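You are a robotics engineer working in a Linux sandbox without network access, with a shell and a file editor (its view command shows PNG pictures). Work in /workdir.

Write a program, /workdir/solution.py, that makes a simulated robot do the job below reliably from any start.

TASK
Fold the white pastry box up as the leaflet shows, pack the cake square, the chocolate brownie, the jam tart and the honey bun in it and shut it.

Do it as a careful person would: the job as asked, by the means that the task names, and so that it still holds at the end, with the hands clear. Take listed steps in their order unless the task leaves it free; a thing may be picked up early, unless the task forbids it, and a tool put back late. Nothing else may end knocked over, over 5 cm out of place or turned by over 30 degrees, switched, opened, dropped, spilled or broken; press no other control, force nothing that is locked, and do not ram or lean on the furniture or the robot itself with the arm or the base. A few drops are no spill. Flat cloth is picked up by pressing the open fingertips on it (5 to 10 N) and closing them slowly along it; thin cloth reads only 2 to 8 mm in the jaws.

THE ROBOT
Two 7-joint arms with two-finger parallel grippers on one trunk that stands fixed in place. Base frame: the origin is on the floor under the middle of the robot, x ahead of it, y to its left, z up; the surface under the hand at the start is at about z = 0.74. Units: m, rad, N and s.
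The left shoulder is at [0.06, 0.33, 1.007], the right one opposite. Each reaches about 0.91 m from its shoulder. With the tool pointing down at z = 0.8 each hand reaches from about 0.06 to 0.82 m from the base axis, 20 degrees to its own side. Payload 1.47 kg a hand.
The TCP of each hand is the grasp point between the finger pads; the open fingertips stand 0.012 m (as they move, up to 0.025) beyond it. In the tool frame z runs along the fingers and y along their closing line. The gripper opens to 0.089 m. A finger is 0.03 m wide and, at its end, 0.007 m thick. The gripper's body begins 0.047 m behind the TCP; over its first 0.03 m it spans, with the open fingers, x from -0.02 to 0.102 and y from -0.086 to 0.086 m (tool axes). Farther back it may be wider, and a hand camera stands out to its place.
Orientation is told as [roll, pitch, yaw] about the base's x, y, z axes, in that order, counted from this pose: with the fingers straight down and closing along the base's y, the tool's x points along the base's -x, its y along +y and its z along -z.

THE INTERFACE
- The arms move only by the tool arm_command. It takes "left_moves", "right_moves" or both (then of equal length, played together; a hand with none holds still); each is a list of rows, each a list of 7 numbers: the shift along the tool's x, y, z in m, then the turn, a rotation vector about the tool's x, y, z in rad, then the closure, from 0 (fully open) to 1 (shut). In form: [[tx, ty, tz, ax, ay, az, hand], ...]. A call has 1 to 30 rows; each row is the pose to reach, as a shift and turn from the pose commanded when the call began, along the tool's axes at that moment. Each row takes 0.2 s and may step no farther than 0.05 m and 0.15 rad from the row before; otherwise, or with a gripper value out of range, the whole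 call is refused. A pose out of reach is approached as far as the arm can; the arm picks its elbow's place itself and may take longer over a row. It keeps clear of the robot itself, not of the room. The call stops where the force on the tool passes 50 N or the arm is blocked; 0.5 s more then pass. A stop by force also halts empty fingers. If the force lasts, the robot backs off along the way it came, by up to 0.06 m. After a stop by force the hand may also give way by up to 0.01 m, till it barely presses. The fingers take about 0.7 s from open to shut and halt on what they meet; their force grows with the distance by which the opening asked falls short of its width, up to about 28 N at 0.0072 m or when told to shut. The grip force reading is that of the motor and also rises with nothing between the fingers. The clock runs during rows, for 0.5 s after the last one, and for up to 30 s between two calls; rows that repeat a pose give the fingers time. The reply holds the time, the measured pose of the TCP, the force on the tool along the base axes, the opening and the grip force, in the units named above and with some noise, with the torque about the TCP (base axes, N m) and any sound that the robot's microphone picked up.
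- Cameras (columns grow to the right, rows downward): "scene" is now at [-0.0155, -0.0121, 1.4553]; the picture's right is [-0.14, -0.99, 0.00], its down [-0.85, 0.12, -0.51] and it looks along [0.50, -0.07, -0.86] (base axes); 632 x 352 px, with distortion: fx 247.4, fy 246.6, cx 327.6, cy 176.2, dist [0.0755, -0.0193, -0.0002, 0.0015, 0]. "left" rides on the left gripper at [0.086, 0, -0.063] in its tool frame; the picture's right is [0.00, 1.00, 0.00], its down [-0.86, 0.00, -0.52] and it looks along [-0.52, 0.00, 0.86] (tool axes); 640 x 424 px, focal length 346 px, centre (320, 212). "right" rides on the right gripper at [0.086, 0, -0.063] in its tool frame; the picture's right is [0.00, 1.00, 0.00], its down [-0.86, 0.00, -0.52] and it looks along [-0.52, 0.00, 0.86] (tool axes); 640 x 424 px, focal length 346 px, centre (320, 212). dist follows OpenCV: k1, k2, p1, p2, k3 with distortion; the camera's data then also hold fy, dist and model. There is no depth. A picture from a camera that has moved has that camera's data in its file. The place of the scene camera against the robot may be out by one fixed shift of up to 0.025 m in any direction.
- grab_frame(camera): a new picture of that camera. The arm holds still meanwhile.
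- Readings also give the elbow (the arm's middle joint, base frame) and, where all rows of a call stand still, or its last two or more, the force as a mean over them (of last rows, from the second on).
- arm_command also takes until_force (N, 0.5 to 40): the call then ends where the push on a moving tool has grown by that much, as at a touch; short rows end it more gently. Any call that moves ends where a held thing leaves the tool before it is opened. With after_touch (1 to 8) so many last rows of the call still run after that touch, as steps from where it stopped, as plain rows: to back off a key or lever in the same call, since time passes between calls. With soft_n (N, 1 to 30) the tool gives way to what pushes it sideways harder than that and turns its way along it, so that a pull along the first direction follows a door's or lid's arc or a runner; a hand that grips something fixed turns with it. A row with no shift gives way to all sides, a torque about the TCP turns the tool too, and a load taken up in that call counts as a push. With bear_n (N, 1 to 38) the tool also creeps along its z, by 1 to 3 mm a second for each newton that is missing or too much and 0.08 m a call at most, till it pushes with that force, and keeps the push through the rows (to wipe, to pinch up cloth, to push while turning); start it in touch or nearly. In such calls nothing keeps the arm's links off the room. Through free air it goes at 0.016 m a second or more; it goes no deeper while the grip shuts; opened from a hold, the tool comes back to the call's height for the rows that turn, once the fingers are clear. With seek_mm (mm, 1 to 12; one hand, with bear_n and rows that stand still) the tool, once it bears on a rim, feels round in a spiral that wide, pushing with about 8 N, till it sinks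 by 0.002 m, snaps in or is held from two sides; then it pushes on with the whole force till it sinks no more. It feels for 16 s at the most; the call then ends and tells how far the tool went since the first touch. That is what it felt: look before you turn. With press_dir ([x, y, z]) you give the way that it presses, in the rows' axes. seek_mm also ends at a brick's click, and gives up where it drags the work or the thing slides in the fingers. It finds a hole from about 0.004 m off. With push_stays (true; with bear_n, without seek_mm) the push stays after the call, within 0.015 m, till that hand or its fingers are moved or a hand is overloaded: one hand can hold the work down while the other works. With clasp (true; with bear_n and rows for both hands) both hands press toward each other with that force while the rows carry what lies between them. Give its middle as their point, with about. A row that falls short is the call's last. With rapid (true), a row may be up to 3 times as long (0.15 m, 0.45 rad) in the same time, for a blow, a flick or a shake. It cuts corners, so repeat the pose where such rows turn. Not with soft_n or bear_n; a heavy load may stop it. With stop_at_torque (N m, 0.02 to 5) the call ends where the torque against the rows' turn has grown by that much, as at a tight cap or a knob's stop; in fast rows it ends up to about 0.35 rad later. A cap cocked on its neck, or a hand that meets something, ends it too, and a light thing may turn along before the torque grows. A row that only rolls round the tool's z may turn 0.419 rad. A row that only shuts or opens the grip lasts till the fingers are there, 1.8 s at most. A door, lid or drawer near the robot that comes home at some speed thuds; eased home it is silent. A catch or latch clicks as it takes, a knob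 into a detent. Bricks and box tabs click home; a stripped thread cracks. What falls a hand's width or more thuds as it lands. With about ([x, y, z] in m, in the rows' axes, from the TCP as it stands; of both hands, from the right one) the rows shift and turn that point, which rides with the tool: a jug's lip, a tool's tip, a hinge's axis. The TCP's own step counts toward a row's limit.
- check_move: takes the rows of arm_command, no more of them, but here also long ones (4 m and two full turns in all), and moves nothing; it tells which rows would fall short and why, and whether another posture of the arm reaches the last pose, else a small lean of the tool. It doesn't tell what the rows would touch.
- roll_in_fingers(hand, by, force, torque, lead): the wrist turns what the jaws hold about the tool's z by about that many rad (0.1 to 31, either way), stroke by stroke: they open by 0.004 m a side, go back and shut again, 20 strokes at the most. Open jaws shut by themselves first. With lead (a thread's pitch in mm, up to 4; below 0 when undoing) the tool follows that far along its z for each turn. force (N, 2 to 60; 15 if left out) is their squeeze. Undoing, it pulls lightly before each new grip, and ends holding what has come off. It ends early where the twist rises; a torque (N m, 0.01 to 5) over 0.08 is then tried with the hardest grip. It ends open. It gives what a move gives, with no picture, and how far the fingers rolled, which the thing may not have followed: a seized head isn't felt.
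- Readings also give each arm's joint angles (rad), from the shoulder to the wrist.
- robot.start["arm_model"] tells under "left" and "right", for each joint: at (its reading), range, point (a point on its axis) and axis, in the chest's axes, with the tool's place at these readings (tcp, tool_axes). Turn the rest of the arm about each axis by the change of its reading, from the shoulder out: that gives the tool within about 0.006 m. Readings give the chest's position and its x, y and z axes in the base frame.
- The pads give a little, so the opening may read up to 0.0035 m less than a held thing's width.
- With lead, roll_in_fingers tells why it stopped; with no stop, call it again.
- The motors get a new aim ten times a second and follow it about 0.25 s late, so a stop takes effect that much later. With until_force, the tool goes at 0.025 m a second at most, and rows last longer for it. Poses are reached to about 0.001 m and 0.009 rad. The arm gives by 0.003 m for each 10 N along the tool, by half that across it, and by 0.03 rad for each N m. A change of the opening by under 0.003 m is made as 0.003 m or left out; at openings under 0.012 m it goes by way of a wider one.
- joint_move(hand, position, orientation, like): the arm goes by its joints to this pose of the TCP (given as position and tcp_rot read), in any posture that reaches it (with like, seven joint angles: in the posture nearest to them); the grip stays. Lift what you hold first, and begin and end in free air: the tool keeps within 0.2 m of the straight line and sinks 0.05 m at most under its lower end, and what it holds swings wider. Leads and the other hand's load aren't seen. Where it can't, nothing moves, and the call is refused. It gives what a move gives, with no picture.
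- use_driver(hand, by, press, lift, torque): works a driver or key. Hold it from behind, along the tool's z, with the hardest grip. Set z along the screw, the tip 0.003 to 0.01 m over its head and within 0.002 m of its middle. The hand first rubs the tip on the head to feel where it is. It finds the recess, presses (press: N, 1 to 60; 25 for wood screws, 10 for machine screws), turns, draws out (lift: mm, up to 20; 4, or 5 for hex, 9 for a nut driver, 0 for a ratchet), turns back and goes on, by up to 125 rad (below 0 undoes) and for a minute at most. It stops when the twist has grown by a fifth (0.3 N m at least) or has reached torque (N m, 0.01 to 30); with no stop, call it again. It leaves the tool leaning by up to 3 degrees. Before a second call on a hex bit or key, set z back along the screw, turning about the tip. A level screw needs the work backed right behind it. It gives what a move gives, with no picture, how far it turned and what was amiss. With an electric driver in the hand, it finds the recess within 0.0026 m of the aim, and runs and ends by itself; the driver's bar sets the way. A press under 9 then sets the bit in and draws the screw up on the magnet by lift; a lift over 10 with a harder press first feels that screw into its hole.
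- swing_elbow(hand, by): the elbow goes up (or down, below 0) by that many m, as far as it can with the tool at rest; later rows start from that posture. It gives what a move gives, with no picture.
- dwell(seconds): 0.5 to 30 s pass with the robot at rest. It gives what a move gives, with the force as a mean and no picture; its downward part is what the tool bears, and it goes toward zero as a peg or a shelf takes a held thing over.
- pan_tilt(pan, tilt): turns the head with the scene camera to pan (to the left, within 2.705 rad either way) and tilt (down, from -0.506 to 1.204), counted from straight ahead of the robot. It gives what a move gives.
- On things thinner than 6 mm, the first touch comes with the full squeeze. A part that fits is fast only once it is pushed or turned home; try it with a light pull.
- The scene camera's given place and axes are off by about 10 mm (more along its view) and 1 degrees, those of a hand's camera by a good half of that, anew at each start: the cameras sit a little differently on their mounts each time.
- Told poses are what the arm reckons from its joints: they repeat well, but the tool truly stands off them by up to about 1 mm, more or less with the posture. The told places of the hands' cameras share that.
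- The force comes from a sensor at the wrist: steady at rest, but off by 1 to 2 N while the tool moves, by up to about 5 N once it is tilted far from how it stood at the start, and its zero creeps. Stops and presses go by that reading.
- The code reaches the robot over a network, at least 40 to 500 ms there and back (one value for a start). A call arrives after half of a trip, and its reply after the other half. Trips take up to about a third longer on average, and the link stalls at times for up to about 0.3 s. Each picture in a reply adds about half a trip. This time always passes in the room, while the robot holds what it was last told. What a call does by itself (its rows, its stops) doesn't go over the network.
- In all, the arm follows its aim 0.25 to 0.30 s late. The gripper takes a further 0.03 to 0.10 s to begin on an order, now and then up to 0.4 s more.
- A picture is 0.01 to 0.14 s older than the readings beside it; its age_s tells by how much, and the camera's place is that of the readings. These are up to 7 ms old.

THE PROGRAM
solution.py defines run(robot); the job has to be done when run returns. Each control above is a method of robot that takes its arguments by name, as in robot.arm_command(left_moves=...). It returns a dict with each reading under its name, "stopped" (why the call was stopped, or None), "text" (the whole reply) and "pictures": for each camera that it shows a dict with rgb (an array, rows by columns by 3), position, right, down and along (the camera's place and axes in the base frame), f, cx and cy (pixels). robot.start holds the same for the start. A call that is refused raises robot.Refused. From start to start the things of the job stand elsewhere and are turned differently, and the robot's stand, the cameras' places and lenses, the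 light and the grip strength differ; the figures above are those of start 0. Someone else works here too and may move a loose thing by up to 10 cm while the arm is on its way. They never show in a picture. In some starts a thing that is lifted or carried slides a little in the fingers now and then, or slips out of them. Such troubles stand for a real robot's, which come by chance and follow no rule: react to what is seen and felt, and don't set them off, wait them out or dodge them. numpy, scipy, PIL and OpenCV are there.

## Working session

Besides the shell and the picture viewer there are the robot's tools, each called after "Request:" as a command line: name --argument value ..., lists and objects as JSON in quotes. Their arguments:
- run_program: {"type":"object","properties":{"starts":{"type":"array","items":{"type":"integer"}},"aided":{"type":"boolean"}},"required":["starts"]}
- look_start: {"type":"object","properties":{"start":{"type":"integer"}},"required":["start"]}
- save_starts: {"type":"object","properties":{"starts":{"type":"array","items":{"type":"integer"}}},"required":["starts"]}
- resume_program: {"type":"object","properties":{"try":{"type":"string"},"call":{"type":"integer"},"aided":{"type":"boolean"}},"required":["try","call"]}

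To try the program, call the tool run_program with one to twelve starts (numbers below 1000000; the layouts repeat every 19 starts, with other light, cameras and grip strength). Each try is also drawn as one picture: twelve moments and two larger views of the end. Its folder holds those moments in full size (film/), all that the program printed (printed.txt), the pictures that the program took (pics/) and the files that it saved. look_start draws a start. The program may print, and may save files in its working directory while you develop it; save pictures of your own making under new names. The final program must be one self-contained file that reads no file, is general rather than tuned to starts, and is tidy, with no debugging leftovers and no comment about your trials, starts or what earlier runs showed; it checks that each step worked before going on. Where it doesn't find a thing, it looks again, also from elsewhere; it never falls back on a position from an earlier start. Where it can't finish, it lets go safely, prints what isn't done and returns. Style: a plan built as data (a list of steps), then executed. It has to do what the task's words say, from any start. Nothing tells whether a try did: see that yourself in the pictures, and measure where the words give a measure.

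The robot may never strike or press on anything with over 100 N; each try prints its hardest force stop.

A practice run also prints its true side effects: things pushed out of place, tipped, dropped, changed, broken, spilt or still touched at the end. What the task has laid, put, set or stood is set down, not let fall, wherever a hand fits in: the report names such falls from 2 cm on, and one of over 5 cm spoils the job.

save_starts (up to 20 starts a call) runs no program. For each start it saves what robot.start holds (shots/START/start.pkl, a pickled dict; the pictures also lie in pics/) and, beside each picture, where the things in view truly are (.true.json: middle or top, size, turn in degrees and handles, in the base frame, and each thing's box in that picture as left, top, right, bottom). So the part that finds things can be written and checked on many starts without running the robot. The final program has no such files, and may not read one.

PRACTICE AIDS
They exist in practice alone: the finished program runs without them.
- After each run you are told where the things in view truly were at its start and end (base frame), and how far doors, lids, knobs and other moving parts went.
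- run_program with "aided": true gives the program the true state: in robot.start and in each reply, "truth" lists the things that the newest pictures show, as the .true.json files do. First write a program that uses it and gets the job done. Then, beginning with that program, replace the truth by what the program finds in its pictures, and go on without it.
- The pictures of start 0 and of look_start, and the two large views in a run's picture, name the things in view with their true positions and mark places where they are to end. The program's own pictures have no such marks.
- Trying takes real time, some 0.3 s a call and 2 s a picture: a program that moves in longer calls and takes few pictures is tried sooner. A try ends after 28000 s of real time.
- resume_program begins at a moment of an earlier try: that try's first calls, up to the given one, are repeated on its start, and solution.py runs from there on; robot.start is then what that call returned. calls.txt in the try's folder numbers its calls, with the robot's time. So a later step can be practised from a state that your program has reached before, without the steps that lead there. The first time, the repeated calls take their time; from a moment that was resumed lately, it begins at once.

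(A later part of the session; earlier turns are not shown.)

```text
truly, parts that move: white pastry box left back ear turns from 90 (shut) to 0 (open) degrees: 0 at the start, -13.2 to 172 on the way, 89.4 at the end; white pastry box back wall turns from 90 (shut) to 0 (open) degrees: -0 at the start, -1.5 to 90.7 on the way, 87.5 at the end; white pastry box left side turns from 90 (shut) to 0 (open) degrees: 0 at the start, 0 to 140.9 on the way, 89.8 at the end; white pastry box left lid wing turns from 90 (shut) to 0 (open) degrees: 0 at the start, 0 to 172 on the way, 91.8 at the end; white pastry box lid turns from 90 (shut) to 0 (open) degrees: 0 at the start, -3.1 to 93.4 on the way, 93.4 at the end; white pastry box right back ear turns from 90 (shut) to 0 (open) degrees: 0 at the start, -4.4 to 172 on the way, 89.5 at the end; white pastry box right side turns from 90 (shut) to 0 (open) degrees: 0 at the start, 0 to 137 on the way, 89.4 at the end; white pastry box right lid wing turns from 90 (shut) to 0 (open) degrees: 0 at the start, 0 to 172 on the way, 91.7 at the end

start 161: the program ran to its end; ended at 627 s after 284 calls; force stops 0; side effects: none; picture: runs/094_start161/film.png
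truly, at the start (base frame, m): white pastry box middle [0.442, -0.153, 0.741], turned 154.0 degrees; cake square middle [0.426, 0.113, 0.752], turned 160.0 degrees; white pastry box inside top [0.442, -0.155, 0.743], turned 154.0 degrees; chocolate brownie middle [0.45, 0.207, 0.751], turned 43.0 degrees; jam tart middle [0.313, 0.032, 0.75], turned 109.0 degrees; honey bun middle [0.332, 0.239, 0.752], turned 159.0 degrees; white pastry box right front ear middle [0.395, -0.006, 0.741], turned to -0.0 degrees (shut 90.0, open 0.0); white pastry box right side middle [0.347, -0.107, 0.741], turned to 0.0 degrees (shut 90.0, open 0.0); white pastry box inner wall middle [0.514, -0.003, 0.742], turned to -0.0 degrees (shut 90.0, open 0.0); folded yellow t-shirt middle [0.41, 0.401, 0.77], turned -89.0 degrees; white pastry box wall top middle [0.502, -0.028, 0.741], turned to -0.0 degrees (shut 90.0, open 0.0); white pastry box front wall middle [0.49, -0.053, 0.741], turned to 0.0 degrees (shut 90.0, open 0.0); white pastry box right back ear middle [0.299, -0.207, 0.741], turned to 0.0 degrees (shut 90.0, open 0.0); folded pink t-shirt middle [0.416, 0.406, 0.75], turned -91.0 degrees; white pastry box back wall middle [0.395, -0.254, 0.741], turned to -0.0 degrees (shut 90.0, open 0.0); t-shirt leaflet middle [0.739, 0.3, 0.873], turned -90.0 degrees
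truly, at the end (base frame, m): white pastry box inside top [0.421, 0.003, 0.743], turned -180.0 degrees; white pastry box wall top middle [0.42, 0.088, 0.791], turned to 89.3 degrees (shut 90.0, open 0.0); white pastry box lid middle [0.421, -0.002, 0.79], turned to 93.0 degrees (shut 90.0, open 0.0); white pastry box lid flap middle [0.42, 0.08, 0.769], turned to 86.6 degrees (shut 90.0, open 0.0); white pastry box inner wall middle [0.42, 0.085, 0.766], turned to 89.9 degrees (shut 90.0, open 0.0); white pastry box front wall middle [0.42, 0.092, 0.766], turned to 89.4 degrees (shut 90.0, open 0.0); white pastry box right lid wing middle [0.344, 0.001, 0.771], turned to 91.8 degrees (shut 90.0, open 0.0); white pastry box left lid wing middle [0.497, 0.001, 0.771], turned to 91.5 degrees (shut 90.0, open 0.0); white pastry box right side middle [0.34, 0.005, 0.766], turned to 91.1 degrees (shut 90.0, open 0.0); white pastry box left side middle [0.502, 0.005, 0.766], turned to 90.2 degrees (shut 90.0, open 0.0); white pastry box back wall middle [0.421, -0.083, 0.766], turned to 87.5 degrees (shut 90.0, open 0.0); box leaflet middle [0.7, -0.209, 0.873], turned -93.0 degrees; folded yellow t-shirt middle [0.41, 0.401, 0.77], turned -89.0 degrees; folded pink t-shirt middle [0.416, 0.406, 0.75], turned -91.0 degrees; t-shirt leaflet middle [0.739, 0.3, 0.873], turned -90.0 degrees
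truly, parts that move: white pastry box right front ear turns from 90 (shut) to 0 (open) degrees: -0 at the start, -3.2 to 172 on the way, 89.6 at the end; white pastry box right side turns from 90 (shut) to 0 (open) degrees: 0 at the start, 0 to 136.9 on the way, 91.1 at the end; white pastry box inner wall turns from 90 (shut) to 0 (open) degrees: -0 at the start, -0 to 108.5 on the way, 89.9 at the end; white pastry box wall top turns from 90 (shut) to 0 (open) degrees: -0 at the start, -0 to 98.4 on the way, 89.3 at the end; white pastry box front wall turns from 90 (shut) to 0 (open) degrees: 0 at the start, 0 to 92.7 on the way, 89.4 at the end; white pastry box right back ear turns from 90 (shut) to 0 (open) degrees: 0 at the start, -4.4 to 172 on the way, 89.5 at the end; white pastry box back wall turns from 90 (shut) to 0 (open) degrees: -0 at the start, -0.2 to 91.1 on the way, 87.5 at the end; white pastry box left lid wing turns from 90 (shut) to 0 (open) degrees: 0 at the start, 0 to 172 on the way, 91.5 at the end

start 162: the program ran to its end; ended at 562 s after 273 calls; force stops 0; side effects: none; picture: runs/094_start162/film.png
truly, at the start (base frame, m): white pastry box middle [0.362, -0.235, 0.741], turned 162.0 degrees; cake square middle [0.329, 0.038, 0.752], turned 21.0 degrees; white pastry box inside top [0.362, -0.237, 0.743], turned 162.0 degrees; chocolate brownie middle [0.521, 0.03, 0.751], turned 54.0 degrees; jam tart middle [0.416, 0.196, 0.75], turned 36.0 degrees; honey bun middle [0.244, 0.023, 0.752], turned 168.0 degrees; box leaflet middle [0.656, -0.318, 0.873], turned -91.0 degrees; white pastry box left side middle [0.463, -0.267, 0.741], turned to 0.0 degrees (shut 90.0, open 0.0); white pastry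 box left back ear middle [0.43, -0.373, 0.741], turned to 0.0 degrees (shut 90.0, open 0.0); white pastry box left front ear middle [0.497, -0.16, 0.741], turned to -0.0 degrees (shut 90.0, open 0.0); white pastry box left lid wing middle [0.387, -0.474, 0.741], turned to 0.0 degrees (shut 90.0, open 0.0); white pastry box back wall middle [0.329, -0.341, 0.741], turned to -0.0 degrees (shut 90.0, open 0.0); white pastry box front wall middle [0.396, -0.129, 0.741], turned to -0.0 degrees (shut 90.0, open 0.0); white pastry box wall top middle [0.404, -0.102, 0.741], turned to -0.0 degrees (shut 90.0, open 0.0); white pastry box lid middle [0.296, -0.442, 0.741], turned to 0.0 degrees (shut 90.0, open 0.0); white pastry box inner wall middle [0.413, -0.076, 0.741], turned to 0.0 degrees (shut 90.0, open 0.0)
truly, at the end (base frame, m): white pastry box inside top [0.421, 0.004, 0.743], turned -180.0 degrees; white pastry box wall top middle [0.42, 0.09, 0.791], turned to 88.4 degrees (shut 90.0, open 0.0); white pastry box lid middle [0.421, -0.001, 0.79], turned to 93.2 degrees (shut 90.0, open 0.0); white pastry box lid flap middle [0.42, 0.081, 0.769], turned to 86.5 degrees (shut 90.0, open 0.0); white pastry box inner wall middle [0.42, 0.086, 0.767], turned to 90.8 degrees (shut 90.0, open 0.0); white pastry box front wall middle [0.42, 0.093, 0.766], turned to 89.4 degrees (shut 90.0, open 0.0); white pastry box right lid wing middle [0.344, 0.002, 0.77], turned to 91.0 degrees (shut 90.0, open 0.0); white pastry box left lid wing middle [0.497, 0.002, 0.77], turned to 90.7 degrees (shut 90.0, open 0.0); white pastry box right side middle [0.34, 0.006, 0.766], turned to 91.1 degrees (shut 90.0, open 0.0); white pastry box left side middle [0.502, 0.006, 0.766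], turned to 90.2 degrees (shut 90.0, open 0.0); white pastry box back wall middle [0.421, -0.082, 0.766], turned to 87.5 degrees (shut 90.0, open 0.0); box leaflet middle [0.656, -0.318, 0.873], turned -91.0 degrees; t-shirt leaflet middle [0.689, 0.25, 0.873], turned -90.0 degrees; folded yellow t-shirt middle [0.36, 0.351, 0.77], turned -89.0 degrees; folded pink t-shirt middle [0.366, 0.356, 0.75], turned -91.0 degrees
truly, parts that move: white pastry box left side turns from 90 (shut) to 0 (open) degrees: 0 at the start, 0 to 142 on the way, 90.2 at the end; white pastry box left back ear turns from 90 (shut) to 0 (open) degrees: 0 at the start, -15.8 to 172 on the way, 89.4 at the end; white pastry box left front ear turns from 90 (shut) to 0 (open) degrees: -0 at the start, -15.8 to 172 on the way, 89.6 at the end; white pastry box left lid wing turns from 90 (shut) to 0 (open) degrees: 0 at the start, 0 to 172 on the way, 90.7 at the end; white pastry box back wall turns from 90 (shut) to 0 (open) degrees: -0 at the start, -0.6 to 91.1 on the way, 87.5 at the end; white pastry box front wall turns from 90 (shut) to 0 (open) degrees: -0 at the start, -0 to 92.5 on the way, 89.4 at the end; white pastry box wall top turns from 90 (shut) to 0 (open) degrees: -0 at the start, -0 to 98.4 on the way, 88.4 at the end; white pastry box lid turns from 90 (shut) to 0 (open) degrees: 0 at the start, -2 to 93.2 on the way, 93.2 at the end

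start 163: the program ran to its end; ended at 588 s after 273 calls; force stops 0; side effects: none; picture: runs/094_start163/film.png
truly, at the start (base frame, m): white pastry box middle [0.396, -0.165, 0.741], turned -164.0 degrees; cake square middle [0.323, 0.124, 0.752], turned -53.0 degrees; white pastry box inside top [0.396, -0.166, 0.743], turned -164.0 degrees; chocolate brownie middle [0.42, 0.122, 0.751], turned 170.0 degrees; jam tart middle [0.402, 0.259, 0.75], turned 97.0 degrees; honey bun middle [0.523, 0.231, 0.752], turned -24.0 degrees; folded yellow t-shirt middle [0.41, 0.451, 0.77], turned -89.0 degrees; folded pink t-shirt middle [0.416, 0.456, 0.75], turned -91.0 degrees; white pastry box left side middle [0.498, -0.136, 0.741], turned to 0.0 degrees (shut 90.0, open 0.0); white pastry box front wall middle [0.365, -0.057, 0.741], turned to -0.0 degrees (shut 90.0, open 0.0); white pastry box left front ear middle [0.467, -0.028, 0.741], turned to -0.0 degrees (shut 90.0, open 0.0); t-shirt leaflet middle [0.739, 0.35, 0.873], turned -90.0 degrees; box leaflet middle [0.691, -0.099, 0.873], turned -88.0 degrees; white pastry box wall top middle [0.358, -0.031, 0.741], turned to -0.0 degrees (shut 90.0, open 0.0); white pastry box left back ear middle [0.528, -0.242, 0.741], turned to 0.0 degrees (shut 90.0, open 0.0); white pastry box back wall middle [0.426, -0.272, 0.741], turned to -0.0 degrees (shut 90.0, open 0.0)
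truly, at the end (base frame, m): white pastry box inside top [0.42, 0.001, 0.743], turned 180.0 degrees; white pastry box lid middle [0.42, -0.005, 0.79], turned to 93.1 degrees (shut 90.0, open 0.0); white pastry box wall top middle [0.421, 0.086, 0.791], turned to 88.6 degrees (shut 90.0, open 0.0); white pastry box lid flap middle [0.421, 0.078, 0.769], turned to 86.6 degrees (shut 90.0, open 0.0); white pastry box inner wall middle [0.421, 0.082, 0.766], turned to 90.6 degrees (shut 90.0, open 0.0); white pastry box front wall middle [0.421, 0.089, 0.766], turned to 89.4 degrees (shut 90.0, open 0.0); white pastry box right lid wing middle [0.343, -0.001, 0.771], turned to 91.2 degrees (shut 90.0, open 0.0); white pastry box left lid wing middle [0.497, -0.002, 0.771], turned to 91.0 degrees (shut 90.0, open 0.0); white pastry box right side middle [0.339, 0.003, 0.766], turned to 91.3 degrees (shut 90.0, open 0.0); white pastry box left side middle [0.501, 0.002, 0.766], turned to 90.4 degrees (shut 90.0, open 0.0); white pastry box back wall middle [0.419, -0.085, 0.766], turned to 87.5 degrees (shut 90.0, open 0.0); box leaflet middle [0.691, -0.099, 0.873], turned -88.0 degrees
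truly, parts that move: white pastry box left side turns from 90 (shut) to 0 (open) degrees: 0 at the start, 0 to 142 on the way, 90.4 at the end; white pastry box front wall turns from 90 (shut) to 0 (open) degrees: -0 at the start, -0 to 93.2 on the way, 89.4 at the end; white pastry box left front ear turns from 90 (shut) to 0 (open) degrees: -0 at the start, -15.9 to 172 on the way, 89.6 at the end; white pastry box wall top turns from 90 (shut) to 0 (open) degrees: -0 at the start, -0 to 97.7 on the way, 88.6 at the end; white pastry box left back ear turns from 90 (shut) to 0 (open) degrees: 0 at the start, -15.9 to 172 on the way, 89.5 at the end; white pastry box back wall turns from 90 (shut) to 0 (open) degrees: -0 at the start, -0.3 to 90.9 on the way, 87.5 at the end; white pastry box inner wall turns from 90 (shut) to 0 (open) degrees: 0 at the start, 0 to 110.3 on the way, 90.6 at the end; white pastry box right lid wing turns from 90 (shut) to 0 (open) degrees: 0 at the start, 0 to 172 on the way, 91.2 at the end

start 164: the program ran to its end; ended at 646 s after 297 calls; force stops 1, the hardest at 50 N; side effects: none; picture: runs/094_start164/film.png
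truly, at the start (base frame, m): white pastry box middle [0.462, -0.034, 0.741], turned 163.0 degrees; cake square middle [0.33, 0.224, 0.752], turned -114.0 degrees; white pastry box inside top [0.462, -0.036, 0.743], turned 163.0 degrees; chocolate brownie middle [0.415, 0.213, 0.751], turned 86.0 degrees; jam tart middle [0.379, 0.335, 0.75], turned 45.0 degrees; honey bun middle [0.562, 0.239, 0.752], turned 19.0 degrees; box leaflet middle [0.718, -0.09, 0.873], turned -92.0 degrees; folded yellow t-shirt middle [0.41, 0.501, 0.77], turned -89.0 degrees; white pastry box left side middle [0.564, -0.066, 0.741], turned to 0.0 degrees (shut 90.0, open 0.0); white pastry box left front ear middle [0.597, 0.041, 0.741], turned to -0.0 degrees (shut 90.0, open 0.0); white pastry box front wall middle [0.496, 0.072, 0.741], turned to -0.0 degrees (shut 90.0, open 0.0); folded pink t-shirt middle [0.416, 0.506, 0.75], turned -91.0 degrees; white pastry box wall top middle [0.504, 0.098, 0.741], turned to -0.0 degrees (shut 90.0, open 0.0); white pastry box left back ear middle [0.53, -0.172, 0.741], turned to 0.0 degrees (shut 90.0, open 0.0); white pastry box inner wall middle [0.512, 0.125, 0.741], turned to 0.0 degrees (shut 90.0, open 0.0); white pastry box back wall middle [0.429, -0.141, 0.741], turned to -0.0 degrees (shut 90.0, open 0.0)
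truly, at the end (base frame, m): white pastry box inside top [0.42, -0.002, 0.743], turned -180.0 degrees; white pastry box wall top middle [0.42, 0.084, 0.791], turned to 89.7 degrees (shut 90.0, open 0.0); white pastry box lid middle [0.42, -0.007, 0.79], turned to 92.9 degrees (shut 90.0, open 0.0); white pastry box lid flap middle [0.42, 0.075, 0.769], turned to 86.7 degrees (shut 90.0, open 0.0); white pastry box inner wall middle [0.42, 0.08, 0.766], turned to 89.4 degrees (shut 90.0, open 0.0); white pastry box front wall middle [0.42, 0.087, 0.766], turned to 89.4 degrees (shut 90.0, open 0.0); white pastry box left lid wing middle [0.497, -0.004, 0.771], turned to 91.2 degrees (shut 90.0, open 0.0); white pastry box right lid wing middle [0.344, -0.004, 0.771], turned to 91.8 degrees (shut 90.0, open 0.0); white pastry box left side middle [0.501, 0.0, 0.766], turned to 90.2 degrees (shut 90.0, open 0.0); white pastry box right side middle [0.339, 0.0, 0.766], turned to 90.6 degrees (shut 90.0, open 0.0); white pastry box back wall middle [0.42, -0.088, 0.766], turned to 87.4 degrees (shut 90.0, open 0.0); box leaflet middle [0.718, -0.09, 0.873], turned -92.0 degrees
truly, parts that move: white pastry box left side turns from 90 (shut) to 0 (open) degrees: 0 at the start, 0 to 140.5 on the way, 90.2 at the end; white pastry box left front ear turns from 90 (shut) to 0 (open) degrees: -0 at the start, -12.4 to 172 on the way, 89.6 at the end; white pastry box front wall turns from 90 (shut) to 0 (open) degrees: -0 at the start, -0 to 94.3 on the way, 89.4 at the end; white pastry box wall top turns from 90 (shut) to 0 (open) degrees: -0 at the start, -0 to 98.3 on the way, 89.7 at the end; white pastry box left back ear turns from 90 (shut) to 0 (open) degrees: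 0 at the start, -12.4 to 172 on the way, 89.4 at the end; white pastry box inner wall turns from 90 (shut) to 0 (open) degrees: 0 at the start, 0 to 110.1 on the way, 89.4 at the end; white pastry box back wall turns from 90 (shut) to 0 (open) degrees: -0 at the start, -1.4 to 91.2 on the way, 87.4 at the end; white pastry box lid turns from 90 (shut) to 0 (open) degrees: 0 at the start, -1.9 to 92.9 on the way, 92.9 at the end

start 165: the program ran to its end; ended at 550 s after 277 calls; force stops 0; side effects: none; picture: runs/094_start165/film.png
truly, at the start (base frame, m): white pastry box middle [0.417, -0.251, 0.741], turned -178.0 degrees; cake square middle [0.499, 0.161, 0.752], turned -12.0 degrees; white pastry box inside top [0.417, -0.253, 0.743], turned -178.0 degrees; chocolate brownie middle [0.464, 0.018, 0.751], turned -94.0 degrees; jam tart middle [0.304, 0.17, 0.75], turned -27.0 degrees; honey bun middle [0.336, 0.024, 0.752], turned -60.0 degrees; folded yellow t-shirt middle [0.36, 0.351, 0.77], turned -89.0 degrees; t-shirt leaflet middle [0.689, 0.25, 0.873], turned -90.0 degrees; folded pink t-shirt middle [0.366, 0.357, 0.75], turned -91.0 degrees; white pastry box right side middle [0.31, -0.255, 0.741], turned to 0.0 degrees (shut 90.0, open 0.0); white pastry box front wall middle [0.413, -0.14, 0.741], turned to -0.0 degrees (shut 90.0, open 0.0); white pastry box wall top middle [0.412, -0.112, 0.741], turned to -0.0 degrees (shut 90.0, open 0.0); white pastry box left side middle [0.523, -0.248, 0.741], turned to 0.0 degrees (shut 90.0, open 0.0); white pastry box right front ear middle [0.307, -0.143, 0.741], turned to -0.0 degrees (shut 90.0, open 0.0); white pastry box back wall middle [0.42, -0.363, 0.741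], turned to -0.0 degrees (shut 90.0, open 0.0); white pastry box inner wall middle [0.411, -0.085, 0.741], turned to 0.0 degrees (shut 90.0, open 0.0)
truly, at the end (base frame, m): white pastry box inside top [0.421, 0.004, 0.743], turned 180.0 degrees; white pastry box lid middle [0.421, -0.001, 0.79], turned to 93.1 degrees (shut 90.0, open 0.0); white pastry box wall top middle [0.421, 0.089, 0.791], turned to 88.6 degrees (shut 90.0, open 0.0); white pastry box lid flap middle [0.421, 0.081, 0.769], turned to 86.5 degrees (shut 90.0, open 0.0); white pastry box inner wall middle [0.421, 0.085, 0.766], turned to 90.5 degrees (shut 90.0, open 0.0); white pastry box front wall middle [0.421, 0.093, 0.766], turned to 89.4 degrees (shut 90.0, open 0.0); white pastry box right lid wing middle [0.344, 0.002, 0.771], turned to 90.9 degrees (shut 90.0, open 0.0); white pastry box left lid wing middle [0.497, 0.001, 0.771], turned to 90.9 degrees (shut 90.0, open 0.0); white pastry box right side middle [0.34, 0.006, 0.766], turned to 91.2 degrees (shut 90.0, open 0.0); white pastry box left side middle [0.502, 0.006, 0.766], turned to 90.4 degrees (shut 90.0, open 0.0); white pastry box back wall middle [0.42, -0.082, 0.766], turned to 87.5 degrees (shut 90.0, open 0.0); box leaflet middle [0.669, -0.305, 0.873], turned -92.0 degrees; t-shirt leaflet middle [0.689, 0.25, 0.873], turned -90.0 degrees; folded yellow t-shirt middle [0.36, 0.351, 0.77], turned -89.0 degrees; folded pink t-shirt middle [0.366, 0.357, 0.75], turned -91.0 degrees
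truly, parts that move: white pastry box right side turns from 90 (shut) to 0 (open) degrees: 0 at the start, 0 to 137 on the way, 91.2 at the end; white pastry box front wall turns from 90 (shut) to 0 (open) degrees: -0 at the start, -0 to 93.6 on the way, 89.4 at the end; white pastry box wall top turns from 90 (shut) to 0 (open) degrees: -0 at the start, -0 to 98 on the way, 88.6 at the end; white pastry box left side turns from 90 (shut) to 0 (open) degrees: 0 at the start, 0 to 138.8 on the way, 90.4 at the end; white pastry box right front ear turns from 90 (shut) to 0 (open) degrees: -0 at the start, -3.3 to 172 on the way, 89.6 at the end; white pastry box back wall turns from 90 (shut) to 0 (open) degrees: -0 at the start, -0.1 to 91.1 on the way, 87.5 at the end; white pastry box inner wall turns from 90 (shut) to 0 (open) degrees: 0 at the start, 0 to 110.5 on the way, 90.5 at the end; white pastry box lid turns from 90 (shut) to 0 (open) degrees: 0 at the start, -2 to 93.1 on the way, 93.1 at the end

start 167: the program ran to its end; ended at 572 s after 267 calls; force stops 0; side effects: none; picture: runs/094_start167/film.png
truly, at the start (base frame, m): white pastry box middle [0.503, -0.2, 0.741], turned 171.0 degrees; cake square middle [0.406, 0.163, 0.752], turned -89.0 degrees; white pastry box inside top [0.502, -0.202, 0.743], turned 171.0 degrees; chocolate brownie middle [0.362, 0.029, 0.751], turned -60.0 degrees; jam tart middle [0.579, 0.178, 0.75], turned -169.0 degrees; honey bun middle [0.487, 0.113, 0.752], turned 32.0 degrees; white pastry box right side middle [0.398, -0.183, 0.741], turned to 0.0 degrees (shut 90.0, open 0.0); folded yellow t-shirt middle [0.46, 0.351, 0.77], turned -89.0 degrees; white pastry box right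 back ear middle [0.38, -0.292, 0.741], turned to 0.0 degrees (shut 90.0, open 0.0); folded pink t-shirt middle [0.466, 0.357, 0.75], turned -91.0 degrees; white pastry box back wall middle [0.484, -0.31, 0.741], turned to -0.0 degrees (shut 90.0, open 0.0); white pastry box right front ear middle [0.416, -0.072, 0.741], turned to -0.0 degrees (shut 90.0, open 0.0); white pastry box front wall middle [0.521, -0.09, 0.741], turned to -0.0 degrees (shut 90.0, open 0.0); white pastry box inner wall middle [0.53, -0.036, 0.741], turned to 0.0 degrees (shut 90.0, open 0.0); white pastry box wall top middle [0.525, -0.063, 0.741], turned to -0.0 degrees (shut 90.0, open 0.0); white pastry box left side middle [0.607, -0.217, 0.741], turned to 0.0 degrees (shut 90.0, open 0.0)
truly, at the end (base frame, m): white pastry box inside top [0.421, 0.002, 0.743], turned -180.0 degrees; white pastry box lid middle [0.421, -0.004, 0.79], turned to 93.2 degrees (shut 90.0, open 0.0); white pastry box wall top middle [0.421, 0.087, 0.791], turned to 89.9 degrees (shut 90.0, open 0.0); white pastry box lid flap middle [0.421, 0.079, 0.769], turned to 86.5 degrees (shut 90.0, open 0.0); white pastry box inner wall middle [0.421, 0.083, 0.766], turned to 89.3 degrees (shut 90.0, open 0.0); white pastry box front wall middle [0.421, 0.09, 0.766], turned to 89.4 degrees (shut 90.0, open 0.0); white pastry box left lid wing middle [0.498, 0.0, 0.771], turned to 90.8 degrees (shut 90.0, open 0.0); white pastry box right lid wing middle [0.345, -0.001, 0.771], turned to 91.1 degrees (shut 90.0, open 0.0); white pastry box left side middle [0.502, 0.004, 0.766], turned to 90.5 degrees (shut 90.0, open 0.0); white pastry box right side middle [0.34, 0.003, 0.766], turned to 91.4 degrees (shut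 90.0, open 0.0); white pastry box back wall middle [0.421, -0.084, 0.766], turned to 87.5 degrees (shut 90.0, open 0.0); folded yellow t-shirt middle [0.46, 0.351, 0.77], turned -89.0 degrees; folded pink t-shirt middle [0.466, 0.357, 0.75], turned -91.0 degrees; box leaflet middle [0.762, -0.315, 0.873], turned -90.0 degrees; t-shirt leaflet middle [0.789, 0.25, 0.873], turned -90.0 degrees
truly, parts that move: white pastry box right side turns from 90 (shut) to 0 (open) degrees: 0 at the start, 0 to 137.4 on the way, 91.4 at the end; white pastry box right back ear turns from 90 (shut) to 0 (open) degrees: 0 at the start, -4.9 to 172 on the way, 89.5 at the end; white pastry box back wall turns from 90 (shut) to 0 (open) degrees: -0 at the start, -0.5 to 90.7 on the way, 87.5 at the end; white pastry box right front ear turns from 90 (shut) to 0 (open) degrees: -0 at the start, -3.7 to 172 on the way, 89.6 at the end; white pastry box front wall turns from 90 (shut) to 0 (open) degrees: -0 at the start, -0 to 92.7 on the way, 89.4 at the end; white pastry box inner wall turns from 90 (shut) to 0 (open) degrees: 0 at the start, 0 to 110.5 on the way, 89.3 at the end; white pastry box wall top turns from 90 (shut) to 0 (open) degrees: -0 at the start, -0 to 98.3 on the way, 89.9 at the end; white pastry box left side turns from 90 (shut) to 0 (open) degrees: 0 at the start, 0 to 141.5 on the way, 90.5 at the end
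```

```bash
cd /workdir; cat cl.py; cat slips.py; python slips.py 094
```

```text
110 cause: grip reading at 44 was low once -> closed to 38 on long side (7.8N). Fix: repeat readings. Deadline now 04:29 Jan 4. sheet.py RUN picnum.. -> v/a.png
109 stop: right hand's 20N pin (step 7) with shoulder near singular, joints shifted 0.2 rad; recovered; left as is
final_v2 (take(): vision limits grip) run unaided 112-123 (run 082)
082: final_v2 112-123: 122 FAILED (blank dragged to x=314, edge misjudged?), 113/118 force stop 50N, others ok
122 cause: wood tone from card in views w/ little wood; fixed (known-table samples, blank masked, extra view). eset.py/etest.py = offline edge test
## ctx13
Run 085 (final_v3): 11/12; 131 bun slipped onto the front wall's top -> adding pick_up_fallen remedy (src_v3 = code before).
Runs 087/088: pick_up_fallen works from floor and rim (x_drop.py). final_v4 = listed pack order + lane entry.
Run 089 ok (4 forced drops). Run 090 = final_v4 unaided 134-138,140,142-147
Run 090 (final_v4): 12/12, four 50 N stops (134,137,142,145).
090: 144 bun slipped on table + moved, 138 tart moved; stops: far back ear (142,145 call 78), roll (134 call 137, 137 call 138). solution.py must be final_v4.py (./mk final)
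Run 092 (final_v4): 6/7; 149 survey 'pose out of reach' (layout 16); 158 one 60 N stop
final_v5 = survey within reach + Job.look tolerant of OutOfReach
import sys,glob
for r in sys.argv[1:]:
    L=[l.split() for l in open(glob.glob(f'/workdir/runs/{r}*')[0]+'/calls.txt')]; t=0; s=r+'\n'; new=True
    for n,tt,_,k,*_ in L:
        d=float(tt)-t; t=float(tt)
        if k=='grab_frame':
            if not new: s+='\n' if int(n)<200 or int(n)>255 else ' | '
            new=True; continue
        s+=(f'{n}: ' if new else '')+f'{d:.1f}'+('J' if k=='joint_move' else '')+' '; new=False
    print(s)
import glob,json,os,numpy as np
for d in sorted(glob.glob('runs/'+__import__('sys').argv[1]+'_*')):
    L=[l.split() for l in open(d+'/calls.txt') if l[0].isdigit()]
    k=[l[3] for l in L]
    singles=[i for i in range(1,len(k)-1) if k[i]=='grab_frame' and k[i-1]!='grab_frame' and k[i+1]!='grab_frame' and i>100]
    print(d.split('/')[-1],len(singles),''.join(str(min(9,b-a-1)) for a,b in zip(singles,singles[1:])))
094_start153 23 1313113131122141311313
094_start154 0 
094_start155 59 1313114211121121121121121111211211211211211113131131311313
094_start156 20 1513114131131311313
094_start157 21 13113113131131311313
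094_start159 21 13113114131151311413
094_start161 21 13131141311313113113
094_start162 20 1313114131131311313
094_start163 20 1313113131131311313
094_start164 20 1313114131131311313
094_start165 20 1413114131131311313
094_start167 20 1313113131131311313
```

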